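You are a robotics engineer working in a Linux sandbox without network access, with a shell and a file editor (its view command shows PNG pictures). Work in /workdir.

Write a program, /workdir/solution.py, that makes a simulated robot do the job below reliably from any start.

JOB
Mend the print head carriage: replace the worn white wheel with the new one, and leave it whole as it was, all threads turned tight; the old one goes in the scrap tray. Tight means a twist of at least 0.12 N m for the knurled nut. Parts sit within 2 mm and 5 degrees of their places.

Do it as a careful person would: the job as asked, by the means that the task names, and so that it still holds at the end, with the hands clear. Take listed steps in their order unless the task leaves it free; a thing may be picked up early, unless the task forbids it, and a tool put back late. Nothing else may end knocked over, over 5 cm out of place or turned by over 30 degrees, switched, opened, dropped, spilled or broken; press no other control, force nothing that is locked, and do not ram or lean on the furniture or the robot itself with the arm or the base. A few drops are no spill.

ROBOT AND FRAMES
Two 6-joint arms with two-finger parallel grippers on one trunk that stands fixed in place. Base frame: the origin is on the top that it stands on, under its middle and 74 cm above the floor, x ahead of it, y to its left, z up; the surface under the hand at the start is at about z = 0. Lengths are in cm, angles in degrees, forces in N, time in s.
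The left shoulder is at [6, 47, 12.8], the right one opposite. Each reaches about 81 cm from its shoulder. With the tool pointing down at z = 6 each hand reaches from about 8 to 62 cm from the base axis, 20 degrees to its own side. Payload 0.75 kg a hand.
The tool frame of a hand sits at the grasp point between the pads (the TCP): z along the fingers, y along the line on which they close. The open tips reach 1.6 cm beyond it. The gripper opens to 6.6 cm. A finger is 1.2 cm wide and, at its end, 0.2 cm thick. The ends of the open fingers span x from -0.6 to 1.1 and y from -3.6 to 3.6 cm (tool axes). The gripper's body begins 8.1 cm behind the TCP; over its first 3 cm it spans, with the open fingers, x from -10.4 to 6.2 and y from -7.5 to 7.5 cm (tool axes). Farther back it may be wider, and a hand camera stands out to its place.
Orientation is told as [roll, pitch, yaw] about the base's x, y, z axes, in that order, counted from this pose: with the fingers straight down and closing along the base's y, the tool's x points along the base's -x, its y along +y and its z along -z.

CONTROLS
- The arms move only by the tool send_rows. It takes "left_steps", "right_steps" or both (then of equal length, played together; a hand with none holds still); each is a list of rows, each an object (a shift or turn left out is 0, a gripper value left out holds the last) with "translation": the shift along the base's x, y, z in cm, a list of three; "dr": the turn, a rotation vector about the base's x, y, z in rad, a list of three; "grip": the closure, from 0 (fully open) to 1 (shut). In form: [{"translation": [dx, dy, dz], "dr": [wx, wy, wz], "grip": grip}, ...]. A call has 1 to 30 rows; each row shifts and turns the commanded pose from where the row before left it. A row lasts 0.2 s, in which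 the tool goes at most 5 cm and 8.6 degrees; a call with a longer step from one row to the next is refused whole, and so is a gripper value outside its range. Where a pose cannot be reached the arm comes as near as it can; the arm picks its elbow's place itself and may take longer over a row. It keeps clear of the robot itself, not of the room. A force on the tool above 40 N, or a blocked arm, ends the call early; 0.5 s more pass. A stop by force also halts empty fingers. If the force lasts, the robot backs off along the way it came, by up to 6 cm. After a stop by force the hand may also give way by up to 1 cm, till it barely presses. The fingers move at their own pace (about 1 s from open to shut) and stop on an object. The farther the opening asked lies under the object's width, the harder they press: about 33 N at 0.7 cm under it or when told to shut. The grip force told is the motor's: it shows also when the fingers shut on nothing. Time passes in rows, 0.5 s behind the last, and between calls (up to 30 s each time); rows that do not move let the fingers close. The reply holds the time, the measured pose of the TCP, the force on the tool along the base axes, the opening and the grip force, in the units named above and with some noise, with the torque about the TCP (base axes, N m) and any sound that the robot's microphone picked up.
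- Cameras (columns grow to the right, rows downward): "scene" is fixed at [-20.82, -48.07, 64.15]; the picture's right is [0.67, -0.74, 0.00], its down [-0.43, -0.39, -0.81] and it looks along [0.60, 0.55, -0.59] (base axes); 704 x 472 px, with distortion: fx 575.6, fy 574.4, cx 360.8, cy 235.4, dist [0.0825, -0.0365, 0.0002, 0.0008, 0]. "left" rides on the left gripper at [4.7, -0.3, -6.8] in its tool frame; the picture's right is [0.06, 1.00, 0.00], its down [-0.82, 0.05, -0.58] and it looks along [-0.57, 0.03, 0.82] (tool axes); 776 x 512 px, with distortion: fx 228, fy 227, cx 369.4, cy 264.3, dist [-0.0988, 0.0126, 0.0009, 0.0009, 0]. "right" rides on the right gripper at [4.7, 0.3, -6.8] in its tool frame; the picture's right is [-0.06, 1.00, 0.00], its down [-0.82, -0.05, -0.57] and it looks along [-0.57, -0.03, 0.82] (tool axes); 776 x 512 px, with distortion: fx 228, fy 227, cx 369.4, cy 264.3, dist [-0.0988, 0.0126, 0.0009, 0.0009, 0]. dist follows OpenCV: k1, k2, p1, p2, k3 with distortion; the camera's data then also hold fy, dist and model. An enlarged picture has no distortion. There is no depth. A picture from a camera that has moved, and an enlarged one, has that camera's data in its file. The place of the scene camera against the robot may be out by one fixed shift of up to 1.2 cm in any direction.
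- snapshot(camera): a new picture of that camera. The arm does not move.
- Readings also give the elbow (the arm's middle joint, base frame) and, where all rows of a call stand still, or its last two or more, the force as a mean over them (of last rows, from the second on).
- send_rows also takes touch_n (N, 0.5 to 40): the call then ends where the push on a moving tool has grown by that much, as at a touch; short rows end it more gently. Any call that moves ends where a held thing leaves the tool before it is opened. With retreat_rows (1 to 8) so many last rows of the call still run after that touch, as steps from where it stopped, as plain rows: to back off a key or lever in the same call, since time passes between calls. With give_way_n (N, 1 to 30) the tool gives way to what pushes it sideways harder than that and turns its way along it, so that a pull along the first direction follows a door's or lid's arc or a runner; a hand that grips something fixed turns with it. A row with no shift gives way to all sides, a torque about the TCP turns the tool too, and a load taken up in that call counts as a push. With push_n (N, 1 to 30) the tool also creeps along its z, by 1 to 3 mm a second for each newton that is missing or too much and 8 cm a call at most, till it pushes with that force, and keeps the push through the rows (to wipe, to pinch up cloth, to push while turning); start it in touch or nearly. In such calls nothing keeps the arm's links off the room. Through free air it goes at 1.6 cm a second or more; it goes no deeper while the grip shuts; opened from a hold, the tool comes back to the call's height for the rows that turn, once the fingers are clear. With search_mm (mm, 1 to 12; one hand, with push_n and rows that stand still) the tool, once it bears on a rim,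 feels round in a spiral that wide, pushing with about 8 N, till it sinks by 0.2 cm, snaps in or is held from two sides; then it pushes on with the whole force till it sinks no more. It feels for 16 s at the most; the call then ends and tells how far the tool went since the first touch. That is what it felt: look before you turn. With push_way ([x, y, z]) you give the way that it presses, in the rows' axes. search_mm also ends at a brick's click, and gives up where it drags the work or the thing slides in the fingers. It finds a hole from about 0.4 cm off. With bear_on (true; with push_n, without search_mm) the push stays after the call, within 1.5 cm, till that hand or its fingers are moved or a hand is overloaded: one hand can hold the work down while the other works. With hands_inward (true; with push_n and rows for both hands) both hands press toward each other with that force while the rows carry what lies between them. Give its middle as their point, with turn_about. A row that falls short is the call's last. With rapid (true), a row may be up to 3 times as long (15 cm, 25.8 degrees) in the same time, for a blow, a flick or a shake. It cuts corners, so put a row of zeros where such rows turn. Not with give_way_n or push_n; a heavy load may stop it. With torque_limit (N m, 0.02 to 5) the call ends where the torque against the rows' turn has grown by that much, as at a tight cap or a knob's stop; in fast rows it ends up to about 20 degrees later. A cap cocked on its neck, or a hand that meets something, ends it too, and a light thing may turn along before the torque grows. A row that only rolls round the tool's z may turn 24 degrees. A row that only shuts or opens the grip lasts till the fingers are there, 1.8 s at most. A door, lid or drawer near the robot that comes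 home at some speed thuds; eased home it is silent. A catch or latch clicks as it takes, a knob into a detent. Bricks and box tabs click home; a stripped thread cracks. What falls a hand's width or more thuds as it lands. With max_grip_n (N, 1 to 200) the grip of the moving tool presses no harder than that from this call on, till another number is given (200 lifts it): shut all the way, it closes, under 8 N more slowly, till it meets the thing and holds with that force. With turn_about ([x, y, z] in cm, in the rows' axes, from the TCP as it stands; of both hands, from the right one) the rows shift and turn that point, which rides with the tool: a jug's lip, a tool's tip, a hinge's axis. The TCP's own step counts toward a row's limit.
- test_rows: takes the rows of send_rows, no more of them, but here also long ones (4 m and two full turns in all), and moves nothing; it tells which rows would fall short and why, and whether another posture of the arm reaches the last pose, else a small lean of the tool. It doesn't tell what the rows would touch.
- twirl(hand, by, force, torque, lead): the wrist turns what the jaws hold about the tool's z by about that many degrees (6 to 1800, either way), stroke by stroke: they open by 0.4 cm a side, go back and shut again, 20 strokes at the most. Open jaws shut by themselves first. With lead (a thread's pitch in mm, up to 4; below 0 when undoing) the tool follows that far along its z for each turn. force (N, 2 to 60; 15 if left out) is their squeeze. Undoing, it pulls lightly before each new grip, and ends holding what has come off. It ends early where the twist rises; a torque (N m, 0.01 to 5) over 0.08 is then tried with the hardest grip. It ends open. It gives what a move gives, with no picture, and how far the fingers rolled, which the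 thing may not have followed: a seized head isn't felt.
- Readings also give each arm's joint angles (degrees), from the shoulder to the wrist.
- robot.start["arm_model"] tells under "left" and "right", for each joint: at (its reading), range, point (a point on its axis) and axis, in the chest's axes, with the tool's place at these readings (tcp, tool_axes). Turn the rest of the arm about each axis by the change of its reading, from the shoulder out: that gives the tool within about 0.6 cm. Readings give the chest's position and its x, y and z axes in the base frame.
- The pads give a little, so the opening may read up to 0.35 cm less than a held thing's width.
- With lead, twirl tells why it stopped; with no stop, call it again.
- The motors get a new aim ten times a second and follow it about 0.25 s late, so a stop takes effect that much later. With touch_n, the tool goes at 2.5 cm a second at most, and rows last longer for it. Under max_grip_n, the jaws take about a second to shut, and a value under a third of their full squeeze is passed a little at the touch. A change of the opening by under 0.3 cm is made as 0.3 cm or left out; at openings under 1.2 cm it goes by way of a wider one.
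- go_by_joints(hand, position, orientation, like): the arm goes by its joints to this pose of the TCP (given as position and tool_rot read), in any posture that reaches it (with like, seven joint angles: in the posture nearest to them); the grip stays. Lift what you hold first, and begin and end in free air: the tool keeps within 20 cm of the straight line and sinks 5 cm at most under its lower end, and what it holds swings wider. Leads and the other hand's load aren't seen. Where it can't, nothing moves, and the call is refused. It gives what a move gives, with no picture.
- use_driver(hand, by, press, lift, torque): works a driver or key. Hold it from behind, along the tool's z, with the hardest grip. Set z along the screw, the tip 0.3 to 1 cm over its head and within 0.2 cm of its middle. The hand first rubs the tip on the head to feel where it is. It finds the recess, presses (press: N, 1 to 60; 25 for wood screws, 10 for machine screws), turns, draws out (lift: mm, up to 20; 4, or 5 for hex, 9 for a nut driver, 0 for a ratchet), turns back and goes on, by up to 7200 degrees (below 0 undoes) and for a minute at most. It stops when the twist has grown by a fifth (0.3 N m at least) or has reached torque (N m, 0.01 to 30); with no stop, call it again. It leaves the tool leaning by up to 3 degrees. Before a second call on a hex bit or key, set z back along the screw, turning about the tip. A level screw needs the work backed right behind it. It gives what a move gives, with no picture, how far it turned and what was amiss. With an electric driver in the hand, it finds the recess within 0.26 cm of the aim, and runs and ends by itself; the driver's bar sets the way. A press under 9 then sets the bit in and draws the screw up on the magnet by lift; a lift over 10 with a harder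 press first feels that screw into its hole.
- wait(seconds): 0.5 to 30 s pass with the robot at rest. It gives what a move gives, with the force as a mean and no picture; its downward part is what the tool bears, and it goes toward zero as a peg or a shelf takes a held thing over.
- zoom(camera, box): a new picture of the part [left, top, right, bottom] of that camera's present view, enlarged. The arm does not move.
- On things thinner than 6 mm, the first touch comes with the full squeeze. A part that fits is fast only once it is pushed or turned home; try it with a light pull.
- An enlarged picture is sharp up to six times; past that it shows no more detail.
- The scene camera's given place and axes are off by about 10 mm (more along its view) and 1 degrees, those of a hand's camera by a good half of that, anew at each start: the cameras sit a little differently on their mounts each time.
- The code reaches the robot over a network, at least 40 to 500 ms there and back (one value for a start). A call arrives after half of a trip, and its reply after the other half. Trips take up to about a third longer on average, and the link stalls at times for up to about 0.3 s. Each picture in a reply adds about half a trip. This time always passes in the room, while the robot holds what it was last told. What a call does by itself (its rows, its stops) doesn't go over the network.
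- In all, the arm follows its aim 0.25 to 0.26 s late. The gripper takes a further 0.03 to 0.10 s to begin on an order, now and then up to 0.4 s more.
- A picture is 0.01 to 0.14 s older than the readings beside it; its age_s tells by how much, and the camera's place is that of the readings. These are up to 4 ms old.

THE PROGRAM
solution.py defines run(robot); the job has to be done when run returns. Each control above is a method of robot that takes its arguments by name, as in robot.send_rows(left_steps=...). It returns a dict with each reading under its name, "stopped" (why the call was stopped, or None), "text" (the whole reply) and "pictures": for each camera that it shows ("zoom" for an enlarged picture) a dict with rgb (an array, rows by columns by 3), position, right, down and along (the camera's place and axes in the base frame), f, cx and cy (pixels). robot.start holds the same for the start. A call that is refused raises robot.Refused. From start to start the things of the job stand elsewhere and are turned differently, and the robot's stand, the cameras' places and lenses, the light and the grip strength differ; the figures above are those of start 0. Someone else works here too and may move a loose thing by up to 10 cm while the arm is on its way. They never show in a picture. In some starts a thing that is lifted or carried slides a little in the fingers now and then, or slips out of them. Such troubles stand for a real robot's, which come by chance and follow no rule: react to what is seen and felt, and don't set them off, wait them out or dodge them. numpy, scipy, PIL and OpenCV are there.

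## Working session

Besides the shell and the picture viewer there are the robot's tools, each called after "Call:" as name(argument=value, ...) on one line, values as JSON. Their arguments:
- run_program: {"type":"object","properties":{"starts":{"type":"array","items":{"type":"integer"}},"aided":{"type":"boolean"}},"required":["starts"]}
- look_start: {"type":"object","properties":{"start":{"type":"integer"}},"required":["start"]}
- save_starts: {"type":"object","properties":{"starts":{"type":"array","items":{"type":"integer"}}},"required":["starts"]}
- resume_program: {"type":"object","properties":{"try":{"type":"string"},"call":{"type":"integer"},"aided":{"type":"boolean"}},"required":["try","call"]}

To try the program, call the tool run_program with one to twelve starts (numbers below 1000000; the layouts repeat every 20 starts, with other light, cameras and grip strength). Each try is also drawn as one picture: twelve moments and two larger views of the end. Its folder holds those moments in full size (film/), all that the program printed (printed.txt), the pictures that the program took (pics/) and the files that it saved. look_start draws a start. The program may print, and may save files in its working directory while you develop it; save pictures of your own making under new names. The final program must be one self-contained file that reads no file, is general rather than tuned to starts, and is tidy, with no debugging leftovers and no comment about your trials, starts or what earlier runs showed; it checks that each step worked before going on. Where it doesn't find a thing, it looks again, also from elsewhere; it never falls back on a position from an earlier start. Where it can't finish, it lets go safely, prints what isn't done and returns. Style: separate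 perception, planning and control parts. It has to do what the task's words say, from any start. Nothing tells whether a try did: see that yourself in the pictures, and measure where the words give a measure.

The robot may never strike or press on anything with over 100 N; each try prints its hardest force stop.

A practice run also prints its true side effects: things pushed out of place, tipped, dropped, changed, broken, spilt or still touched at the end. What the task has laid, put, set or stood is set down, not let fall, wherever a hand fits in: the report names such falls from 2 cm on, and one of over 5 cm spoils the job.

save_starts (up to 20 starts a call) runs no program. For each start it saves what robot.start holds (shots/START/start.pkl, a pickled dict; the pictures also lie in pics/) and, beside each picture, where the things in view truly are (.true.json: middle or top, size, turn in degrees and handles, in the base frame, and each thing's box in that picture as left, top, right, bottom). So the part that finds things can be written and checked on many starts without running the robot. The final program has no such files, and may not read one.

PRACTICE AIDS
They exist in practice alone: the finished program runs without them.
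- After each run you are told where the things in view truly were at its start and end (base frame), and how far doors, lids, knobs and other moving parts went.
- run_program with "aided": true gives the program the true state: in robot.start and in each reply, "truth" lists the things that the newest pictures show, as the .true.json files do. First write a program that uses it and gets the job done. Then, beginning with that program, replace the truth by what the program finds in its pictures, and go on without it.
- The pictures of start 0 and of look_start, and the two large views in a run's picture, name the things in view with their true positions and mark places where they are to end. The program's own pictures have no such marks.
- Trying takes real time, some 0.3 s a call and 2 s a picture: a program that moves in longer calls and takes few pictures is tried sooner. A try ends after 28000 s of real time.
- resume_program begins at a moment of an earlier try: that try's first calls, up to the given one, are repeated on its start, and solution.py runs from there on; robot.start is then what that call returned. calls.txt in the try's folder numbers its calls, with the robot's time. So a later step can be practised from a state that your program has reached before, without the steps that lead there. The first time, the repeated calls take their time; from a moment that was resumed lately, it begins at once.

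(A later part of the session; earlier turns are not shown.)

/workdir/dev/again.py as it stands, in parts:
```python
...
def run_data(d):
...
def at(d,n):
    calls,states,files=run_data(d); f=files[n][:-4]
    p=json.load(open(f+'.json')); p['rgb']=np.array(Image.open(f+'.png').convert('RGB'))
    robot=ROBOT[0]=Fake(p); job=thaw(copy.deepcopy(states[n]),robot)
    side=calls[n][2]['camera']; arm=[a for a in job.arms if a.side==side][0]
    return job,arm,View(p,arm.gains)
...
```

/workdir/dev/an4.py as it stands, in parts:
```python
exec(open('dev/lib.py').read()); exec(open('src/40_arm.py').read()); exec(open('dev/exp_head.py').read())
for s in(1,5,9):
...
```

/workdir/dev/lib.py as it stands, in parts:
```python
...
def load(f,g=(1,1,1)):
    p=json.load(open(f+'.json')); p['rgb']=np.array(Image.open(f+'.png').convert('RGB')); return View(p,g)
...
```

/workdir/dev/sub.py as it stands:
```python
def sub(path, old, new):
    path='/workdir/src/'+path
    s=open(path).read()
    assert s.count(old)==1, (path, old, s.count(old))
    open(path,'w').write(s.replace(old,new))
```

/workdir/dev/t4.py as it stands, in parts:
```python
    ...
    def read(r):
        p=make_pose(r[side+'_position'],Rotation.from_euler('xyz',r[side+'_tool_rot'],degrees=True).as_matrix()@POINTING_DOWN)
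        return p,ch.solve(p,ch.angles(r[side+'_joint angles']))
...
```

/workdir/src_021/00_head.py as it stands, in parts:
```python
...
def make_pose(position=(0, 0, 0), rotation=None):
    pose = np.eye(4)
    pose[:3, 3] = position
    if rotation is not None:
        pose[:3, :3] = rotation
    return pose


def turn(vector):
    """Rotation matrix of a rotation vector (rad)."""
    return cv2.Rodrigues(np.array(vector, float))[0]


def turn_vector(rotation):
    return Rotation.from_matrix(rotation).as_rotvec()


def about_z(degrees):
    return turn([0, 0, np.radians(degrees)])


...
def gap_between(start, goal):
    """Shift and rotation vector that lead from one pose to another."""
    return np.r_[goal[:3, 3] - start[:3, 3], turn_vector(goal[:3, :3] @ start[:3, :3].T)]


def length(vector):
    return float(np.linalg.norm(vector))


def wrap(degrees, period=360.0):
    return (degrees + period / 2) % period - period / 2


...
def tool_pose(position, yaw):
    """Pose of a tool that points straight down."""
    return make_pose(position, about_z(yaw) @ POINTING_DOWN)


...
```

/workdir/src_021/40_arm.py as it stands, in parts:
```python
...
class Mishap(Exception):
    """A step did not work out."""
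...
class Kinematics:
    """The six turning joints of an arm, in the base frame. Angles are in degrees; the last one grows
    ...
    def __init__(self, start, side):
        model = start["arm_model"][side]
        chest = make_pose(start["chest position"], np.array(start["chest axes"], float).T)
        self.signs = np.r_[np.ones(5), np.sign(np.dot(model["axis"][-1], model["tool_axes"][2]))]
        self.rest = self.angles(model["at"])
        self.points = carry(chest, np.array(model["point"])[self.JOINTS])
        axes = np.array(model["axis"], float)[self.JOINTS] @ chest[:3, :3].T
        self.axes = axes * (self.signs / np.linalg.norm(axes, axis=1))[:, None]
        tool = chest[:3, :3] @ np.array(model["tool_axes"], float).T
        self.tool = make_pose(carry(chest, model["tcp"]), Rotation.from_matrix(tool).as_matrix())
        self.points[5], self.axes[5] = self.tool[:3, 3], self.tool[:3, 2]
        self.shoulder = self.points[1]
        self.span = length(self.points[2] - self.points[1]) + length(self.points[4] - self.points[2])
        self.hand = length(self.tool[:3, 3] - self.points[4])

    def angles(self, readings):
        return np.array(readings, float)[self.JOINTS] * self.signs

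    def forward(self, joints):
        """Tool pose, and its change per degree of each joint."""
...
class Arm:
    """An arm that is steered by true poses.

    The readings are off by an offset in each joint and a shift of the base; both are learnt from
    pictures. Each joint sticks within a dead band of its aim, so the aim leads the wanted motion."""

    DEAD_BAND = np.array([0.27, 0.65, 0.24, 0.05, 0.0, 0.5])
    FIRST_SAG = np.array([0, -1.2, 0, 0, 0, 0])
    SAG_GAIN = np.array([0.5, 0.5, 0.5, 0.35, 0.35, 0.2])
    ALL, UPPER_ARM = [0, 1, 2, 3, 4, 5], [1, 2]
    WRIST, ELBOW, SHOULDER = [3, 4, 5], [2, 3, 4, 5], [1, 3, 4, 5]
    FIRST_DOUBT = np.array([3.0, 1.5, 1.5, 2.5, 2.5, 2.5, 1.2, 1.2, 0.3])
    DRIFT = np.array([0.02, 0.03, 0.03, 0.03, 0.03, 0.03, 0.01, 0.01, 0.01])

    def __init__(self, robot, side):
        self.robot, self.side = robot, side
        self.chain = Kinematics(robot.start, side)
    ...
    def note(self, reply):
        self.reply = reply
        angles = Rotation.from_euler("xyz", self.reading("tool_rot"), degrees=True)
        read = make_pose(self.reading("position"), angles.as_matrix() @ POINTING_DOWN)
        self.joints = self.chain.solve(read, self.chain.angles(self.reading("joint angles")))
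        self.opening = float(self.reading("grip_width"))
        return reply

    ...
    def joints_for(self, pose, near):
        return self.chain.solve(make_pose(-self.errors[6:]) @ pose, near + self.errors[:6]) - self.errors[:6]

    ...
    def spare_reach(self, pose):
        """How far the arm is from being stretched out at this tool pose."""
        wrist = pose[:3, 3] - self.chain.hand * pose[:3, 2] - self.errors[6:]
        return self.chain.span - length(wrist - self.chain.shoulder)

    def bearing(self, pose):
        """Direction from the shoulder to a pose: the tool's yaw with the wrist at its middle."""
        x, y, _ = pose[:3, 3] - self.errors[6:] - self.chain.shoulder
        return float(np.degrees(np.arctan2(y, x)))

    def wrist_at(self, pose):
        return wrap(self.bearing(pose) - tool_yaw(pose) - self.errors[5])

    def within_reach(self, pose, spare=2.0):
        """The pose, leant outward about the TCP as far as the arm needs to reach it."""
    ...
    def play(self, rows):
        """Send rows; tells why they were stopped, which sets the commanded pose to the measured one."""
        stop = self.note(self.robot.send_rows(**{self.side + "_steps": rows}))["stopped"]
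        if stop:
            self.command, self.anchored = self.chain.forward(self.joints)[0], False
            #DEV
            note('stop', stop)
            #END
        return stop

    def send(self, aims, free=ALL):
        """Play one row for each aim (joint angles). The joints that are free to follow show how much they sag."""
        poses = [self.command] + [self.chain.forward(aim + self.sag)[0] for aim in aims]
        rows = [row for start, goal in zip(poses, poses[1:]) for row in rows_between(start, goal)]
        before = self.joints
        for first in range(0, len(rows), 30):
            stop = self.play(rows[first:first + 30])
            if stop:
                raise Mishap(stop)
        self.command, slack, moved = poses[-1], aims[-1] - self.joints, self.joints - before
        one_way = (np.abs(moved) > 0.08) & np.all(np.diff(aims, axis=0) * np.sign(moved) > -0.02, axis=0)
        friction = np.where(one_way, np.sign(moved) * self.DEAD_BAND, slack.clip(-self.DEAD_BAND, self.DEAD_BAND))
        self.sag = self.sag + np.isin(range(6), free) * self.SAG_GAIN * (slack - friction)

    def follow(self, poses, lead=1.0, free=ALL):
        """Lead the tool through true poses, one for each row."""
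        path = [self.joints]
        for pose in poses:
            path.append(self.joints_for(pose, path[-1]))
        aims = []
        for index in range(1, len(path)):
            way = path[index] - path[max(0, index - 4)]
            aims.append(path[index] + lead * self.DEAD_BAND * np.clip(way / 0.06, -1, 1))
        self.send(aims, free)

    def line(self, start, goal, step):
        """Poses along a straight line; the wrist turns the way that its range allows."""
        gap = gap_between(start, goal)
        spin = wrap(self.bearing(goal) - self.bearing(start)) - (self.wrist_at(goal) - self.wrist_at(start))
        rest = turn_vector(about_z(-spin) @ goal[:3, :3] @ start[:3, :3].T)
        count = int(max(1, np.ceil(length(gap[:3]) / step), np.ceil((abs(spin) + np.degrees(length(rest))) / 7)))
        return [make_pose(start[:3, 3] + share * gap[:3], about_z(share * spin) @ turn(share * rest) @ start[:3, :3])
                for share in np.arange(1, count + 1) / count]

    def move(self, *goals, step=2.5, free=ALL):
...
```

```bash
cd /workdir; head -c 900 runs/022_start56/calls.txt; echo; grep -l -i "reach" runs/022*/* 2>/dev/null | head; python3 - <<'E'
import pickle,glob,numpy as np
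keys={}
for d in sorted(glob.glob('runs/022*')):
    st,calls=pickle.load(open(d+'/log.pkl','rb'))
    for c in calls:
        for k in c[3]:
            if k not in keys: keys[k]=(d,c[0],str(c[3][k])[:300])
for k,v in keys.items():
    if not k.startswith(('left_','right_','truth')): print(k,v)
E
grep -h -i "reach" runs/022*/printed.txt | head -3 | cut -c1-600
```

```text
1 0.9 s go_by_joints
2 1.7 s go_by_joints
3 3.7 s send_rows
4 4.9 s send_rows
5 5.1 s snapshot
6 6.4 s send_rows
7 6.5 s zoom
8 8.3 s send_rows
9 8.4 s snapshot
10 8.7 s zoom
11 10.6 s send_rows
12 10.8 s snapshot
13 12.5 s send_rows
14 12.6 s snapshot
15 15.3 s send_rows
16 16.9 s send_rows
17 17.0 s snapshot
18 18.3 s send_rows
19 18.5 s zoom
20 19.9 s send_rows
21 20.0 s snapshot
22 20.3 s zoom
23 22.1 s send_rows
24 22.2 s snapshot
25 23.9 s send_rows
26 24.0 s snapshot
27 26.3 s send_rows
28 26.4 s zoom
29 26.9 s zoom
30 30.3 s send_rows
31 31.6 s send_rows
32 31.7 s zoom
33 33.2 s send_rows
34 34.1 s send_rows
35 34.9 s send_rows
36 36.1 s send_rows
37 37.1 s send_rows
38 38.5 s send_rows
39 40.9 s send_rows
40 41.9 s send_rows
41 43.3 s send_rows
42 44.1 s send_rows
43 45.3 s send_rows
44 49.4 s send_rows
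45 50.6 s send_rows
46 54.4 s send_rows
47 55.2 s send_rows
48 56.0 s send_r
runs/022_start49/solution.py
runs/022_start55/log.pkl
runs/022_start55/solution.py
runs/022_start56/log.pkl
runs/022_start56/solution.py
runs/022_start74/solution.py
stopped ('runs/022_start49', 1, 'None')
time ('runs/022_start49', 1, '0.8')
chest position ('runs/022_start49', 1, '[0.0, -0.0, 12.79]')
chest axes ('runs/022_start49', 1, '[[1.0, 0.0, 0.0], [0.0, 1.0, 0.0], [0.0, 0.0, 1.0]]')
right joints allow a turn about the tool's z of ('runs/022_start49', 3, '[130.0, -220.0]')
left joints allow a turn about the tool's z of ('runs/022_start49', 4, '[230.0, -110.0]')
taken ('runs/022_start49', 5, '')
2.32 times; it has an f, cx and cy of its own ('runs/022_start49', 7, '')
2.41 times; it has an f, cx and cy of its own ('runs/022_start49', 10, '')
2.30 times; it has an f, cx and cy of its own ('runs/022_start49', 19, '')
2.10 times; it has an f, cx and cy of its own ('runs/022_start49', 22, '')
2.31 times; it has an f, cx and cy of its own ('runs/022_start49', 25, '')
2.01 times; it has an f, cx and cy of its own ('runs/022_start49', 31, '')
5.33 times; it has an f, cx and cy of its own ('runs/022_start49', 32, '')
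2.07 times; it has an f, cx and cy of its own ('runs/022_start49', 35, '')
1.46 times; it has an f, cx and cy of its own ('runs/022_start49', 68, '')
1.48 times; it has an f, cx and cy of its own ('runs/022_start49', 94, '')
1.49 times; it has an f, cx and cy of its own ('runs/022_start49', 96, '')
1.52 times; it has an f, cx and cy of its own ('runs/022_start49', 98, '')
1.54 times; it has an f, cx and cy of its own ('runs/022_start49', 100, '')
1.59 times; it has an f, cx and cy of its own ('runs/022_start49', 102, '')
5.02 times; it has an f, cx and cy of its own ('runs/022_start49', 103, '')
heard ('runs/022_start49', 104, 'thud')
3.84 times; it has an f, cx and cy of its own ('runs/022_start49', 110, '')
1.86 times; it has an f, cx and cy of its own ('runs/022_start49', 114, '')
1.61 times; it has an f, cx and cy of its own ('runs/022_start49', 151, '')
1.62 times; it has an f, cx and cy of its own ('runs/022_start49', 166, '')
1.65 times; it has an f, cx and cy of its own ('runs/022_start49', 179, '')
1.69 times; it has an f, cx and cy of its own ('runs/022_start49', 183, '')
1.58 times; it has an f, cx and cy of its own ('runs/022_start49', 185, '')
5.01 times; it has an f, cx and cy of its own ('runs/022_start49', 186, '')
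2.03 times; it has an f, cx and cy of its own ('runs/022_start49', 200, '')
1.24 times; it has an f, cx and cy of its own ('runs/022_start49', 235, '')
1.38 times; it has an f, cx and cy of its own ('runs/022_start49', 260, '')
1.39 times; it has an f, cx and cy of its own ('runs/022_start49', 266, '')
1.43 times; it has an f, cx and cy of its own ('runs/022_start49', 268, '')
1.45 times; it has an f, cx and cy of its own ('runs/022_start49', 270, '')
1.56 times; it has an f, cx and cy of its own ('runs/022_start49', 274, '')
3.98 times; it has an f, cx and cy of its own ('runs/022_start49', 282, '')
1.66 times; it has an f, cx and cy of its own ('runs/022_start49', 294, '')
1.73 times; it has an f, cx and cy of its own ('runs/022_start49', 298, '')
1.77 times; it has an f, cx and cy of its own ('runs/022_start49', 300, '')
1.81 times; it has an f, cx and cy of its own ('runs/022_start49', 302, '')
1.87 times; it has an f, cx and cy of its own ('runs/022_start49', 304, '')
1.94 times; it has an f, cx and cy of its own ('runs/022_start49', 306, '')
2.02 times; it has an f, cx and cy of its own ('runs/022_start49', 308, '')
2.08 times; it has an f, cx and cy of its own ('runs/022_start49', 310, '')
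2.17 times; it has an f, cx and cy of its own ('runs/022_start49', 312, '')
2.25 times; it has an f, cx and cy of its own ('runs/022_start49', 314, '')
1.98 times; it has an f, cx and cy of its own ('runs/022_start49', 321, '')
1.95 times; it has an f, cx and cy of its own ('runs/022_start49', 323, '')
1.99 times; it has an f, cx and cy of its own ('runs/022_start49', 325, '')
1.93 times; it has an f, cx and cy of its own ('runs/022_start49', 329, '')
1.96 times; it has an f, cx and cy of its own ('runs/022_start49', 335, '')
1.91 times; it has an f, cx and cy of its own ('runs/022_start49', 337, '')
2.04 times; it has an f, cx and cy of its own ('runs/022_start49', 339, '')
1.92 times; it has an f, cx and cy of its own ('runs/022_start49', 344, '')
2.00 times; it has an f, cx and cy of its own ('runs/022_start49', 346, '')
3.92 times; it has an f, cx and cy of its own ('runs/022_start49', 347, '')
2.76 times; it has an f, cx and cy of its own ('runs/022_start49', 350, '')
3.11 times; it has an f, cx and cy of its own ('runs/022_start49', 351, '')
1.55 times; it has an f, cx and cy of its own ('runs/022_start49', 353, '')
2.81 times; it has an f, cx and cy of its own ('runs/022_start49', 357, '')
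2.80 times; it has an f, cx and cy of its own ('runs/022_start49', 360, '')
1.97 times; it has an f, cx and cy of its own ('runs/022_start49', 368, '')
3.91 times; it has an f, cx and cy of its own ('runs/022_start49', 388, '')
1.53 times; it has an f, cx and cy of its own ('runs/022_start49', 390, '')
2.75 times; it has an f, cx and cy of its own ('runs/022_start49', 391, '')
2.78 times; it has an f, cx and cy of its own ('runs/022_start49', 395, '')
2.79 times; it has an f, cx and cy of its own ('runs/022_start49', 398, '')
1.57 times; it has an f, cx and cy of its own ('runs/022_start49', 423, '')
3.93 times; it has an f, cx and cy of its own ('runs/022_start49', 429, '')
3.14 times; it has an f, cx and cy of its own ('runs/022_start49', 433, '')
2.77 times; it has an f, cx and cy of its own ('runs/022_start49', 436, '')
3.89 times; it has an f, cx and cy of its own ('runs/022_start49', 470, '')
2.84 times; it has an f, cx and cy of its own ('runs/022_start49', 483, '')
3.95 times; it has an f, cx and cy of its own ('runs/022_start49', 511, '')
3.12 times; it has an f, cx and cy of its own ('runs/022_start49', 515, '')
2.69 times; it has an f, cx and cy of its own ('runs/022_start49', 569, '')
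2.42 times; it has an f, cx and cy of its own ('runs/022_start49', 572, '')
1.88 times; it has an f, cx and cy of its own ('runs/022_start49', 577, '')
4.76 times; it has an f, cx and cy of its own ('runs/022_start49', 589, '')
5.43 times; it has an f, cx and cy of its own ('runs/022_start49', 592, '')
1.83 times; it has an f, cx and cy of its own ('runs/022_start49', 594, '')
5.45 times; it has an f, cx and cy of its own ('runs/022_start49', 595, '')
4.64 times; it has an f, cx and cy of its own ('runs/022_start49', 601, '')
5.40 times; it has an f, cx and cy of its own ('runs/022_start49', 605, '')
5.24 times; it has an f, cx and cy of its own ('runs/022_start49', 610, '')
5.46 times; it has an f, cx and cy of its own ('runs/022_start49', 614, '')
5.25 times; it has an f, cx and cy of its own ('runs/022_start49', 619, '')
5.37 times; it has an f, cx and cy of its own ('runs/022_start49', 622, '')
2.05 times; it has an f, cx and cy of its own ('runs/022_start49', 628, '')
4.31 times; it has an f, cx and cy of its own ('runs/022_start49', 629, '')
5.26 times; it has an f, cx and cy of its own ('runs/022_start49', 638, '')
4.27 times; it has an f, cx and cy of its own ('runs/022_start49', 653, '')
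5.47 times; it has an f, cx and cy of its own ('runs/022_start49', 657, '')
5.29 times; it has an f, cx and cy of its own ('runs/022_start49', 662, '')
3.20 times; it has an f, cx and cy of its own ('runs/022_start49', 675, '')
2.26 times; it has an f, cx and cy of its own ('runs/022_start49', 684, '')
2.70 times; it has an f, cx and cy of its own ('runs/022_start49', 688, '')
1.89 times; it has an f, cx and cy of its own ('runs/022_start49', 690, '')
2.06 times; it has an f, cx and cy of its own ('runs/022_start49', 697, '')
1.85 times; it has an f, cx and cy of its own ('runs/022_start49', 703, '')
2.71 times; it has an f, cx and cy of its own ('runs/022_start49', 726, '')
1.90 times; it has an f, cx and cy of its own ('runs/022_start49', 748, '')
2.63 times; it has an f, cx and cy of its own ('runs/022_start49', 763, '')
2.60 times; it has an f, cx and cy of its own ('runs/022_start49', 801, '')
2.65 times; it has an f, cx and cy of its own ('runs/022_start49', 839, '')
2.56 times; it has an f, cx and cy of its own ('runs/022_start55', 10, '')
2.34 times; it has an f, cx and cy of its own ('runs/022_start55', 19, '')
2.14 times; it has an f, cx and cy of its own ('runs/022_start55', 22, '')
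2.35 times; it has an f, cx and cy of its own ('runs/022_start55', 25, '')
5.55 times; it has an f, cx and cy of its own ('runs/022_start55', 32, '')
1.82 times; it has an f, cx and cy of its own ('runs/022_start55', 100, '')
1.84 times; it has an f, cx and cy of its own ('runs/022_start55', 102, '')
1.64 times; it has an f, cx and cy of its own ('runs/022_start55', 110, '')
1.60 times; it has an f, cx and cy of its own ('runs/022_start55', 112, '')
left hand out of reach, approached as far as the arm can ('runs/022_start55', 133, 'row 11 (row 11: joint 5 at its end (1 is at the shoulder); short by 0.1 cm and 3.0 degrees)')
4.96 times; it has an f, cx and cy of its own ('runs/022_start55', 136, '')
3.01 times; it has an f, cx and cy of its own ('runs/022_start55', 138, '')
2.86 times; it has an f, cx and cy of its own ('runs/022_start55', 140, '')
5.39 times; it has an f, cx and cy of its own ('runs/022_start55', 141, '')
3.32 times; it has an f, cx and cy of its own ('runs/022_start55', 143, '')
5.78 times; it has an f, cx and cy of its own ('runs/022_start55', 148, '')
5.52 times; it has an f, cx and cy of its own ('runs/022_start55', 151, '')
5.53 times; it has an f, cx and cy of its own ('runs/022_start55', 156, '')
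5.48 times; it has an f, cx and cy of its own ('runs/022_start55', 159, '')
3.80 times; it has an f, cx and cy of its own ('runs/022_start55', 164, '')
5.50 times; it has an f, cx and cy of its own ('runs/022_start55', 165, '')
3.42 times; it has an f, cx and cy of its own ('runs/022_start55', 169, '')
3.39 times; it has an f, cx and cy of its own ('runs/022_start55', 174, '')
3.51 times; it has an f, cx and cy of its own ('runs/022_start55', 178, '')
5.58 times; it has an f, cx and cy of its own ('runs/022_start55', 179, '')
3.79 times; it has an f, cx and cy of its own ('runs/022_start55', 183, '')
3.94 times; it has an f, cx and cy of its own ('runs/022_start55', 186, '')
5.68 times; it has an f, cx and cy of its own ('runs/022_start55', 191, '')
3.70 times; it has an f, cx and cy of its own ('runs/022_start55', 195, '')
5.64 times; it has an f, cx and cy of its own ('runs/022_start55', 196, '')
3.74 times; it has an f, cx and cy of its own ('runs/022_start55', 200, '')
5.66 times; it has an f, cx and cy of its own ('runs/022_start55', 201, '')
3.75 times; it has an f, cx and cy of its own ('runs/022_start55', 205, '')
5.74 times; it has an f, cx and cy of its own ('runs/022_start55', 206, '')
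3.34 times; it has an f, cx and cy of its own ('runs/022_start55', 210, '')
2.73 times; it has an f, cx and cy of its own ('runs/022_start55', 214, '')
5.76 times; it has an f, cx and cy of its own ('runs/022_start55', 215, '')
3.10 times; it has an f, cx and cy of its own ('runs/022_start55', 219, '')
2.18 times; it has an f, cx and cy of its own ('runs/022_start55', 224, '')
5.51 times; it has an f, cx and cy of its own ('runs/022_start55', 225, '')
2.72 times; it has an f, cx and cy of its own ('runs/022_start55', 229, '')
5.38 times; it has an f, cx and cy of its own ('runs/022_start55', 230, '')
3.49 times; it has an f, cx and cy of its own ('runs/022_start55', 234, '')
2.19 times; it has an f, cx and cy of its own ('runs/022_start55', 239, '')
1.51 times; it has an f, cx and cy of its own ('runs/022_start55', 247, '')
5.54 times; it has an f, cx and cy of its own ('runs/022_start55', 248, '')
2.74 times; it has an f, cx and cy of its own ('runs/022_start55', 260, '')
2.91 times; it has an f, cx and cy of its own ('runs/022_start55', 266, '')
3.90 times; it has an f, cx and cy of its own ('runs/022_start55', 269, '')
2.21 times; it has an f, cx and cy of its own ('runs/022_start55', 271, '')
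stops so far ('runs/022_start55', 280, '1, the hardest at 65 N')
stopped in row 10 (left hand) ('runs/022_start55', 280, 'the force on the tool passed its limit at 65 N (the readings are from after the stop); the commanded pose is now the measured one')
2.55 times; it has an f, cx and cy of its own ('runs/022_start55', 290, '')
2.28 times; it has an f, cx and cy of its own ('runs/022_start55', 294, '')
3.54 times; it has an f, cx and cy of its own ('runs/022_start55', 298, '')
2.48 times; it has an f, cx and cy of its own ('runs/022_start55', 305, '')
3.96 times; it has an f, cx and cy of its own ('runs/022_start55', 306, '')
4.35 times; it has an f, cx and cy of its own ('runs/022_start55', 311, '')
2.23 times; it has an f, cx and cy of its own ('runs/022_start55', 314, '')
3.38 times; it has an f, cx and cy of its own ('runs/022_start55', 317, '')
3.72 times; it has an f, cx and cy of its own ('runs/022_start55', 323, '')
5.90 times; it has an f, cx and cy of its own ('runs/022_start55', 327, '')
5.60 times; it has an f, cx and cy of its own ('runs/022_start55', 335, '')
2.39 times; it has an f, cx and cy of its own ('runs/022_start55', 343, '')
2.29 times; it has an f, cx and cy of its own ('runs/022_start55', 346, '')
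3.76 times; it has an f, cx and cy of its own ('runs/022_start55', 355, '')
3.61 times; it has an f, cx and cy of its own ('runs/022_start55', 358, '')
1.21 times; it has an f, cx and cy of its own ('runs/022_start55', 365, '')
4.50 times; it has an f, cx and cy of its own ('runs/022_start55', 368, '')
5.83 times; it has an f, cx and cy of its own ('runs/022_start55', 376, '')
5.57 times; it has an f, cx and cy of its own ('runs/022_start55', 379, '')
0.82 times; it has an f, cx and cy of its own ('runs/022_start55', 392, '')
stopped in row 18 (left hand) ('runs/022_start55', 405, 'the force on the tool passed its limit at 40 N (the readings are from after the stop); the commanded pose is now the measured one')
the left forearm leant on something, up to 22 N ('runs/022_start55', 406, '')
stopped in row 5 (left hand) ('runs/022_start55', 406, 'the arm was blocked; the commanded pose is now the measured one')
the left forearm leant on something, up to 13 N ('runs/022_start55', 407, '')
stopped in row 3 (left hand) ('runs/022_start55', 407, 'the arm was blocked; the commanded pose is now the measured one')
the left wrist leant on something, up to 29 N ('runs/022_start55', 408, '')
the left wrist leant on something, up to 24 N ('runs/022_start55', 409, '')
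the left wrist leant on something, up to 26 N ('runs/022_start55', 410, '')
the left wrist leant on something, up to 13 N ('runs/022_start55', 411, '')
2.58 times; it has an f, cx and cy of its own ('runs/022_start56', 22, '')
5.34 times; it has an f, cx and cy of its own ('runs/022_start56', 29, '')
1.50 times; it has an f, cx and cy of its own ('runs/022_start56', 92, '')
5.00 times; it has an f, cx and cy of its own ('runs/022_start56', 99, '')
1.68 times; it has an f, cx and cy of its own ('runs/022_start56', 184, '')
5.41 times; it has an f, cx and cy of its own ('runs/022_start56', 217, '')
5.86 times; it has an f, cx and cy of its own ('runs/022_start56', 228, '')
1.44 times; it has an f, cx and cy of its own ('runs/022_start56', 231, '')
5.84 times; it has an f, cx and cy of its own ('runs/022_start56', 247, '')
5.12 times; it has an f, cx and cy of its own ('runs/022_start56', 251, '')
5.44 times; it has an f, cx and cy of its own ('runs/022_start56', 263, '')
5.82 times; it has an f, cx and cy of its own ('runs/022_start56', 277, '')
5.56 times; it has an f, cx and cy of its own ('runs/022_start56', 280, '')
5.71 times; it has an f, cx and cy of its own ('runs/022_start56', 283, '')
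5.91 times; it has an f, cx and cy of its own ('runs/022_start56', 302, '')
5.07 times; it has an f, cx and cy of its own ('runs/022_start56', 306, '')
5.89 times; it has an f, cx and cy of its own ('runs/022_start56', 332, '')
5.09 times; it has an f, cx and cy of its own ('runs/022_start56', 412, '')
5.49 times; it has an f, cx and cy of its own ('runs/022_start56', 466, '')
1.47 times; it has an f, cx and cy of its own ('runs/022_start56', 523, '')
1.63 times; it has an f, cx and cy of its own ('runs/022_start56', 548, '')
1.67 times; it has an f, cx and cy of its own ('runs/022_start56', 554, '')
1.70 times; it has an f, cx and cy of its own ('runs/022_start56', 556, '')
4.89 times; it has an f, cx and cy of its own ('runs/022_start56', 561, '')
5.87 times; it has an f, cx and cy of its own ('runs/022_start56', 594, '')
4.78 times; it has an f, cx and cy of its own ('runs/022_start56', 606, '')
5.80 times; it has an f, cx and cy of its own ('runs/022_start56', 621, '')
5.88 times; it has an f, cx and cy of its own ('runs/022_start56', 644, '')
5.03 times; it has an f, cx and cy of its own ('runs/022_start56', 652, '')
5.75 times; it has an f, cx and cy of its own ('runs/022_start56', 667, '')
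5.92 times; it has an f, cx and cy of its own ('runs/022_start56', 686, '')
4.74 times; it has an f, cx and cy of its own ('runs/022_start56', 698, '')
5.08 times; it has an f, cx and cy of its own ('runs/022_start56', 740, '')
4.71 times; it has an f, cx and cy of its own ('runs/022_start56', 748, '')
5.05 times; it has an f, cx and cy of its own ('runs/022_start56', 790, '')
4.99 times; it has an f, cx and cy of its own ('runs/022_start56', 798, '')
5.79 times; it has an f, cx and cy of its own ('runs/022_start56', 813, '')
4.73 times; it has an f, cx and cy of its own ('runs/022_start56', 844, '')
2.12 times; it has an f, cx and cy of its own ('runs/022_start56', 851, '')
1.72 times; it has an f, cx and cy of its own ('runs/022_start56', 868, '')
1.75 times; it has an f, cx and cy of its own ('runs/022_start56', 870, '')
2.44 times; it has an f, cx and cy of its own ('runs/022_start56', 880, '')
1.80 times; it has an f, cx and cy of its own ('runs/022_start56', 898, '')
2.24 times; it has an f, cx and cy of its own ('runs/022_start56', 908, '')
3.56 times; it has an f, cx and cy of its own ('runs/022_start56', 929, '')
2.83 times; it has an f, cx and cy of its own ('runs/022_start56', 932, '')
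3.21 times; it has an f, cx and cy of its own ('runs/022_start56', 935, '')
1.37 times; it has an f, cx and cy of its own ('runs/022_start56', 937, '')
2.33 times; it has an f, cx and cy of its own ('runs/022_start56', 951, '')
1.76 times; it has an f, cx and cy of its own ('runs/022_start56', 971, '')
2.09 times; it has an f, cx and cy of its own ('runs/022_start56', 981, '')
4.66 times; it has an f, cx and cy of its own ('runs/022_start56', 990, '')
3.50 times; it has an f, cx and cy of its own ('runs/022_start56', 998, '')
3.28 times; it has an f, cx and cy of its own ('runs/022_start56', 1004, '')
2.66 times; it has an f, cx and cy of its own ('runs/022_start56', 1020, '')
1.78 times; it has an f, cx and cy of its own ('runs/022_start56', 1023, '')
4.01 times; it has an f, cx and cy of its own ('runs/022_start56', 1027, '')
5.35 times; it has an f, cx and cy of its own ('runs/022_start56', 1031, '')
4.00 times; it has an f, cx and cy of its own ('runs/022_start56', 1033, '')
3.22 times; it has an f, cx and cy of its own ('runs/022_start56', 1037, '')
4.56 times; it has an f, cx and cy of its own ('runs/022_start56', 1055, '')
4.60 times; it has an f, cx and cy of its own ('runs/022_start56', 1068, '')
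2.49 times; it has an f, cx and cy of its own ('runs/022_start56', 1112, '')
3.19 times; it has an f, cx and cy of its own ('runs/022_start56', 1116, '')
2.54 times; it has an f, cx and cy of its own ('runs/022_start56', 1118, '')
2.46 times; it has an f, cx and cy of its own ('runs/022_start56', 1146, '')
1.26 times; it has an f, cx and cy of its own ('runs/022_start56', 1149, '')
2.15 times; it has an f, cx and cy of its own ('runs/022_start56', 1150, '')
stopped in row 2 (left hand) ('runs/022_start56', 1154, 'the force on the tool passed its limit at 42 N (the readings are from after the stop); the commanded pose is now the measured one')
3.64 times; it has an f, cx and cy of its own ('runs/022_start56', 1160, '')
3.47 times; it has an f, cx and cy of its own ('runs/022_start56', 1163, '')
5.69 times; it has an f, cx and cy of its own ('runs/022_start56', 1164, '')
stopped in row 4 (left hand) ('runs/022_start56', 1183, 'the force on the tool passed its limit at 45 N (the readings are from after the stop); the commanded pose is now the measured one')
stopped in row 7 (left hand) ('runs/022_start56', 1184, 'the force on the tool passed its limit at 58 N (the readings are from after the stop); the commanded pose is now the measured one')
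1.06 times; it has an f, cx and cy of its own ('runs/022_start56', 1188, '')
stopped in row 11 (left hand) ('runs/022_start56', 1190, 'the force on the tool passed its limit at 40 N (the readings are from after the stop); the commanded pose is now the measured one')
5.22 times; it has an f, cx and cy of its own ('runs/022_start74', 107, '')
3.88 times; it has an f, cx and cy of its own ('runs/022_start74', 114, '')
5.18 times; it has an f, cx and cy of its own ('runs/022_start74', 119, '')
4.77 times; it has an f, cx and cy of its own ('runs/022_start74', 131, '')
4.84 times; it has an f, cx and cy of its own ('runs/022_start74', 137, '')
5.62 times; it has an f, cx and cy of its own ('runs/022_start74', 166, '')
3.82 times; it has an f, cx and cy of its own ('runs/022_start74', 175, '')
5.11 times; it has an f, cx and cy of its own ('runs/022_start74', 182, '')
1.79 times; it has an f, cx and cy of its own ('runs/022_start74', 187, '')
5.27 times; it has an f, cx and cy of its own ('runs/022_start74', 209, '')
3.81 times; it has an f, cx and cy of its own ('runs/022_start74', 238, '')
3.99 times; it has an f, cx and cy of its own ('runs/022_start74', 257, '')
5.19 times; it has an f, cx and cy of its own ('runs/022_start74', 276, '')
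2.45 times; it has an f, cx and cy of its own ('runs/022_start74', 366, '')
4.13 times; it has an f, cx and cy of its own ('runs/022_start74', 454, '')
1.74 times; it has an f, cx and cy of its own ('runs/022_start74', 468, '')
3.13 times; it has an f, cx and cy of its own ('runs/022_start74', 502, '')
2.87 times; it has an f, cx and cy of its own ('runs/022_start74', 505, '')
3.04 times; it has an f, cx and cy of its own ('runs/022_start74', 510, '')
4.05 times; it has an f, cx and cy of its own ('runs/022_start74', 516, '')
2.16 times; it has an f, cx and cy of its own ('runs/022_start74', 552, '')
2.36 times; it has an f, cx and cy of its own ('runs/022_start74', 558, '')
3.65 times; it has an f, cx and cy of its own ('runs/022_start74', 570, '')
3.23 times; it has an f, cx and cy of its own ('runs/022_start74', 578, '')
4.40 times; it has an f, cx and cy of its own ('runs/022_start74', 595, '')
2.20 times; it has an f, cx and cy of its own ('runs/022_start74', 632, '')
2.38 times; it has an f, cx and cy of its own ('runs/022_start74', 650, '')
4.91 times; it has an f, cx and cy of its own ('runs/022_start74', 670, '')
3.55 times; it has an f, cx and cy of its own ('runs/022_start74', 677, '')
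5.59 times; it has an f, cx and cy of its own ('runs/022_start74', 682, '')
1.36 times; it has an f, cx and cy of its own ('runs/022_start74', 688, '')
4.94 times; it has an f, cx and cy of its own ('runs/022_start74', 689, '')
5.36 times; it has an f, cx and cy of its own ('runs/022_start74', 693, '')
4.68 times; it has an f, cx and cy of its own ('runs/022_start74', 711, '')
5.67 times; it has an f, cx and cy of its own ('runs/022_start74', 714, '')
4.44 times; it has an f, cx and cy of its own ('runs/022_start74', 811, '')
4.18 times; it has an f, cx and cy of its own ('runs/022_start74', 826, '')
4.57 times; it has an f, cx and cy of its own ('runs/022_start74', 832, '')
5.23 times; it has an f, cx and cy of its own ('runs/022_start74', 850, '')
4.46 times; it has an f, cx and cy of its own ('runs/022_start74', 858, '')
4.24 times; it has an f, cx and cy of its own ('runs/022_start74', 864, '')
1.42 times; it has an f, cx and cy of its own ('runs/022_start74', 868, '')
4.08 times; it has an f, cx and cy of its own ('runs/022_start74', 895, '')
3.48 times; it has an f, cx and cy of its own ('runs/022_start74', 897, '')
4.04 times; it has an f, cx and cy of its own ('runs/022_start74', 919, '')
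4.10 times; it has an f, cx and cy of its own ('runs/022_start74', 925, '')
4.80 times; it has an f, cx and cy of its own ('runs/022_start74', 930, '')
4.20 times; it has an f, cx and cy of its own ('runs/022_start74', 936, '')
4.22 times; it has an f, cx and cy of its own ('runs/022_start74', 1055, '')
5.16 times; it has an f, cx and cy of its own ('runs/022_start74', 1066, '')
5.21 times; it has an f, cx and cy of its own ('runs/022_start74', 1072, '')
1.27 times; it has an f, cx and cy of its own ('runs/022_start74', 1131, '')
```

```bash
cd /workdir; cat > dev/t30.py <<'E'
import sys,glob,pickle,numpy as np
np.set_printoptions(precision=1,suppress=True,linewidth=200)
lo=np.full(7,999.);hi=-lo
for d in sorted(sum([glob.glob(a) for a in sys.argv[1:]],[])):
    st,calls=pickle.load(open(d+'/log.pkl','rb'))
    odd=[(c[0],k[:50]) for c in calls for k in c[3] if 'leant' in k or 'reach' in k or 'stopped in' in k or k=='heard']
    J=np.array([c[3][s+'_joint angles'] for c in calls for s in('left','right') if s+'_joint angles' in c[3]])
    print(d,len(calls),'sh',J[:,1].min(),J[:,1].max(),'el',J[:,3].min(),J[:,3].max(),'pitch',J[:,5].min(),J[:,5].max(),odd[:4] or '')
E
python3 dev/t30.py 'runs/019*' 'runs/020*'
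```

```text
runs/019_start42 793 sh -40.9 57.2 el 31.0 122.1 pitch 48.7 108.9 
runs/019_start43 876 sh -38.0 46.6 el 43.1 114.5 pitch 52.3 109.1 
runs/019_start44 823 sh -38.1 44.4 el 49.2 137.2 pitch 44.7 113.6 
runs/019_start46 859 sh -38.4 42.5 el 23.1 143.3 pitch 44.0 116.0 
runs/019_start47 843 sh -38.5 44.6 el 41.1 124.2 pitch 48.2 113.8 
runs/019_start48 871 sh -41.4 42.3 el 44.9 145.1 pitch 35.2 110.9 
runs/019_start50 854 sh -38.5 68.9 el 14.5 135.3 pitch 44.2 109.7 
runs/019_start51 809 sh -39.0 49.0 el 42.8 120.3 pitch 50.8 109.2 
runs/019_start53 812 sh -42.3 65.8 el 16.4 120.8 pitch 51.8 110.1 
runs/019_start57 834 sh -39.5 56.5 el 30.9 136.0 pitch 46.1 113.6 
runs/019_start58 866 sh -38.7 66.7 el 17.1 123.3 pitch 48.2 109.2 
runs/019_start59 876 sh -39.0 63.2 el 18.0 116.8 pitch 49.3 107.3 
runs/020_start49 860 sh -38.0 49.1 el 36.2 133.9 pitch 46.3 110.8 
runs/020_start52 826 sh -39.3 50.5 el 42.4 134.4 pitch 47.0 110.1 
runs/020_start54 792 sh -38.9 56.9 el 28.8 118.1 pitch 48.0 108.2 
runs/020_start55 854 sh -38.5 45.1 el 41.0 146.0 pitch 44.3 107.6 
runs/020_start56 840 sh -38.7 57.2 el 15.6 115.1 pitch 50.8 120.3 
runs/020_start61 819 sh -38.5 36.3 el 50.2 134.3 pitch 44.3 107.9 
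runs/020_start65 827 sh -38.6 53.0 el 42.3 134.7 pitch 46.0 108.5 
runs/020_start69 864 sh -37.7 49.6 el 42.4 138.4 pitch 46.4 110.2 
runs/020_start72 820 sh -38.6 49.7 el 44.0 135.4 pitch 47.2 110.0 
runs/020_start74 806 sh -38.9 56.4 el 34.4 121.1 pitch 37.0 110.3 
runs/020_start75 781 sh -38.6 45.8 el 31.7 144.4 pitch 44.0 111.8 
runs/020_start76 899 sh -38.7 63.2 el 24.3 118.6 pitch 49.7 108.1 
```

```bash
cd /workdir; ls runs/020_start76 | grep -E "0413|0416|0421" ; python3 - <<'E'
import cv2,numpy as np
d='/workdir/runs/020_start76/'
a=cv2.imread(d+'map0413.png'); b=cv2.imread(d+'v0413_scan.jpg')
a=cv2.resize(a,None,fx=b.shape[0]/a.shape[0],fy=b.shape[0]/a.shape[0],interpolation=cv2.INTER_NEAREST)
cv2.imwrite('/workdir/view/m1.png',np.hstack([a,b]))
E
grep -h "pick the new wheel" runs/019*/notes.txt runs/020*/notes.txt | cut -c1-120
```

```text
map0413.png
v0413_scan.jpg
v0416_examine.jpg
v0421_examine.jpg
374 644s pick the new wheel right [ 15.56 -10.28   2.01] -60.00 0.00 room 2.14 spare 22.34
405 562s pick the new wheel left [45.59  4.1   1.87] -30.00 12.00 room 1.40 spare 5.14
379 569s pick the new wheel left [15.58 22.67  1.93] 0.00 0.00 room 1.62 spare 33.16
413 692s pick the new wheel left [ 9.11 18.75  1.94] -60.00 0.00 room 1.81 spare 30.81
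390 562s pick the new wheel left [41.24  7.05  1.85] 60.00 0.00 room 1.22 spare 6.68
399 568s pick the new wheel left [38.48 10.22  2.02] -30.00 24.00 room 0.87 spare 17.45
383 609s pick the new wheel right [ 30.95 -21.71   1.9 ] 90.00 0.00 room 1.58 spare 23.62
379 689s pick the new wheel right [ 23.56 -18.69   2.05] -0.00 0.00 room 2.00 spare 24.86
365 494s pick the new wheel right [ 15.62 -10.06   1.87] -180.00 0.00 room 1.86 spare 22.20
363 473s pick the new wheel right [ 26.23 -28.31   1.79] -30.00 0.00 room 3.59 spare 32.37
397 578s pick the new wheel left [35.07 -5.52  1.92] 0.00 24.00 room -0.77 spare 3.67
389 621s pick the new wheel right [ 34.24 -15.46   1.97] 75.00 0.00 room 1.62 spare 16.26
394 505s pick the new wheel right [ 21.22 -14.6    1.91] 15.00 0.00 room 1.56 spare 23.60
379 674s pick the new wheel left [ 15.9  -12.88   2.25] -30.00 24.00 room 2.99 spare 3.80
382 584s pick the new wheel right [ 19.84 -12.45   2.07] -0.00 12.00 room 1.52 spare 23.20
368 488s pick the new wheel left [11.46  9.37  1.91] -90.00 0.00 room 1.29 spare 21.84
399 534s pick the new wheel left [ 27.85 -11.53   2.21] -30.00 24.00 room -1.63 spare 3.64
390 605s pick the new wheel right [ 11.51 -15.37   2.1 ] 30.00 0.00 room 1.98 spare 26.89
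390 690s pick the new wheel left [32.8  -7.99  1.85] 60.00 24.00 room -0.54 spare 2.88
389 576s pick the new wheel right [ 21.28 -14.45   1.95] 15.00 0.00 room 1.57 spare 23.61
389 520s pick the new wheel left [ 15.69 -12.76   2.08] -30.00 24.00 room 1.90 spare 3.87
375 494s pick the new wheel right [ 20.13 -12.51   1.92] 45.00 12.00 room 1.53 spare 25.77
370 565s pick the new wheel left [11.61  9.98  1.95] 75.00 0.00 room 1.24 spare 22.37
416 523s pick the new wheel left [ 27.93 -11.53   2.07] -30.00 24.00 room -1.77 spare 3.64
433 547s pick the new wheel right [ 25.11 -18.07   1.96] 0.00 0.00 room 1.91 spare 24.48
```

View /workdir/view/m1.png

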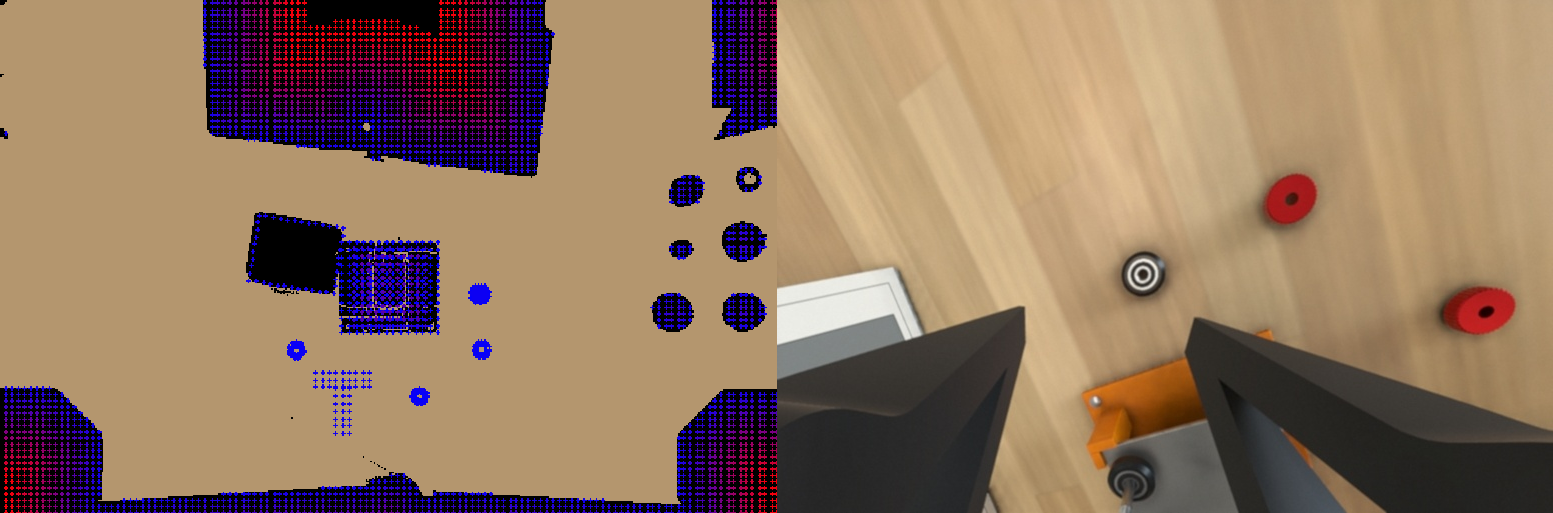

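```bash
cd /workdir; python3 - <<'E'
import glob,re,numpy as np
for f in sorted(glob.glob('runs/019*/notes.txt')+glob.glob('runs/020*/notes.txt')+glob.glob('runs/017*/notes.txt')):
    step=''
    for l in open(f):
        if '===' in l: step=l.split('===')[1].strip()
        if ' held ' in l:
            v=np.array(re.findall(r'\[([^\]]*)\]',l)[0].split(),float)
            if np.linalg.norm(v[:3])>2.2 or np.abs(v[3:]).max()>9: print(f[5:16],step,'|',l.strip()[:130])
E
```

```text
017_start1/ put on nut 3 | 708 1106s held nut 3 0.64 126 [-1.3  0.   2.1 -0.2  0.1  0. ] [0.19 0.   2.25] 0.56
019_start43 put on nut 3 | 739 1022s held nut 3 0.82 127 [ 0.1 -0.   4.7  0.   0.7  0. ] [ 0.27 -0.    2.68] 0.96
019_start48 put on the new wheel | 410 581s held the new wheel 0.84 415 [ 2.1  0.1  0.8 -0.1  0.2  0. ] [0.59 0.01 2.06] 24.08
019_start50 put on nut 2 | 627 978s held nut 2 0.84 143 [0.  0.  4.1 0.2 2.1 0. ] [0.18 0.   2.56] 2.42
019_start50 put on nut 3 | 757 1184s held nut 3 0.88 153 [-0.6  0.   3.1  0.2  1.5  0. ] [0.21 0.   2.52] 1.77
019_start53 put on nut 3 | 712 959s held nut 3 0.91 161 [ 0.4  0.   2.8  0.1  2.5 -0. ] [0.18 0.   2.52] 2.27
019_start58 put on nut 1 | 497 709s held nut 1 0.84 158 [-1.4  0.1  1.7 -0.4  0.4 -0. ] [0.05 0.01 2.5 ] 0.64
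019_start59 set aside the brace | 319 526s held the brace 0.72 272 [-1.   0.   3.3  0.1 -3.7  0.2] [-0.51  0.    2.54] 3.80
020_start74 put on nut 2 | 556 724s held nut 2 0.79 138 [-0.   0.   5.5  0.1  1.5  0. ] [0.2  0.   2.61] 1.25
020_start76 put on the new wheel | 443 557s held the new wheel 0.90 454 [ 0.7 -0.   2.7  0.   0.5  0. ] [ 0.23 -0.    2.  ] 0.20
```

```bash
cd /workdir; cat > /tmp/e.py <<'E'
exec(open('/workdir/dev/sub.py').read())
A='40_arm.py'
sub(A,'''        self.rest = self.angles(model["at"])
''','''        self.rest = self.angles(model["at"])
        self.low, self.high = np.sort([self.angles(ends) for ends in np.transpose(model["range"])], axis=0)
''')
sub(A,'''    FIRST_SAG = np.array([0, -1.2, 0, 0, 0, 0])
''','''    FIRST_SAG, MOST_SAG = np.array([0, -1.2, 0, 0, 0, 0]), 3.5
''')
sub(A,'''        """Send rows; tells why they were stopped, which sets the commanded pose to the measured one."""
        stop = self.note(self.robot.send_rows(**{self.side + "_steps": rows}))["stopped"]
        if stop:
''','''        """Send rows; tells why they ended early, in which case the measured pose stands for the commanded one."""
        reply = self.note(self.robot.send_rows(**{self.side + "_steps": rows}))
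        stop = reply["stopped"] or ("the arm fell short" if "out of reach" in reply["text"] else None)
        if stop:
''')
sub(A,'''        poses = [self.command] + [self.chain.forward(aim + self.sag)[0] for aim in aims]
''','''        aims = np.clip(aims, self.chain.low + 1 - self.sag, self.chain.high - 1 - self.sag)
        poses = [self.command] + [self.chain.forward(aim + self.sag)[0] for aim in aims]
''')
sub(A,'''        self.sag = self.sag + np.isin(range(6), free) * self.SAG_GAIN * (slack - friction)
''','''        sag = self.sag + np.isin(range(6), free) * self.SAG_GAIN * (slack - friction)
        self.sag = sag.clip(-self.MOST_SAG, self.MOST_SAG)
''')
sub(A,'''        path = [self.joints]
        for pose in poses:
            path.append(self.joints_for(pose, path[-1]))
''','''        path = [self.joints]
        for pose in poses:
            pose = self.within_reach(pose, 0.3)
            if self.spare_reach(pose) < 0.3:
                raise Mishap("the way leads out of the %s arm's reach" % self.side)
            path.append(self.joints_for(pose, path[-1]))
''')
sub(A,'''        """Poses along a straight line; the wrist turns the way that its range allows."""
        gap = gap_between(start, goal)
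        spin = wrap(self.bearing(goal) - self.bearing(start)) - (self.wrist_at(goal) - self.wrist_at(start))
        rest = turn_vector(about_z(-spin) @ goal[:3, :3] @ start[:3, :3].T)
        count = int(max(1, np.ceil(length(gap[:3]) / step), np.ceil((abs(spin) + np.degrees(length(rest))) / 7)))
        return [make_pose(start[:3, 3] + share * gap[:3], about_z(share * spin) @ turn(share * rest) @ start[:3, :3])
                for share in np.arange(1, count + 1) / count]
''','''        """Poses along a straight line; the tool spins about its own axis the way that the wrist's range allows."""
        shift = goal[:3, 3] - start[:3, 3]
        spin = self.wrist_at(goal) - self.wrist_at(start) - wrap(self.bearing(goal) - self.bearing(start))
        swing = turn_vector(goal[:3, :3] @ about_z(-spin) @ start[:3, :3].T)
        count = int(max(1, np.ceil(length(shift) / step), np.ceil((abs(spin) + np.degrees(length(swing))) / 7)))
        return [make_pose(start[:3, 3] + share * shift, turn(share * swing) @ start[:3, :3] @ about_z(share * spin))
                for share in np.arange(1, count + 1) / count]
''')
E
python3 /tmp/e.py
cat > dev/t31.py <<'E'
exec(open('/workdir/dev/again.py').read())
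d='runs/019_start53'; job,arm,view=at(d,345)
calls=run_data(d)[0]; st=pickle.load(open(d+'/log.pkl','rb'))[0]
arm.chain=Kinematics(st,arm.side); print(arm.chain.low,arm.chain.high)
rng=np.random.default_rng(0); worst=0; bad=0; mn=9
for k in range(300):
    P=[]
    for _ in range(2):
        while True:
            p=arm.within_reach(tool_pose((rng.uniform(10,42),rng.uniform(-35,15),rng.uniform(2,22)),rng.uniform(-180,180))@make_pose(rotation=turn([0,np.radians(rng.choice([0,12,-12,24,-24])),0])),1.0)
            if arm.spare_reach(p)>=1 and abs(arm.wrist_at(p))<160: break
        P.append(p)
    j=arm.joints_for(P[0],np.r_[arm.joints[:5],arm.wrist_at(P[0])]*[1,0.5,1.5,0,1,1]); 
    L=arm.line(*P,3.0); assert length(gap_between(L[-1],P[1]))<1e-6
    mn=min(mn,min(arm.spare_reach(p) for p in L)); J=[j]
    for p in L: J.append(arm.joints_for(arm.within_reach(p,0.3),J[-1]))
    J=np.array(J); worst=max(worst,np.abs(J[:,5]).max()); bad+=J[:,2].min()<18 or abs(J[-1,5]-arm.wrist_at(P[1]))>60
print(mn,worst,bad)
E
python3 dev/t31.py
```

```text
[-175. -104.    2. -175. -105. -175.] [175.  70. 178. 175. 126. 175.]
1.0035412224819709 163.28059078208457 0
```

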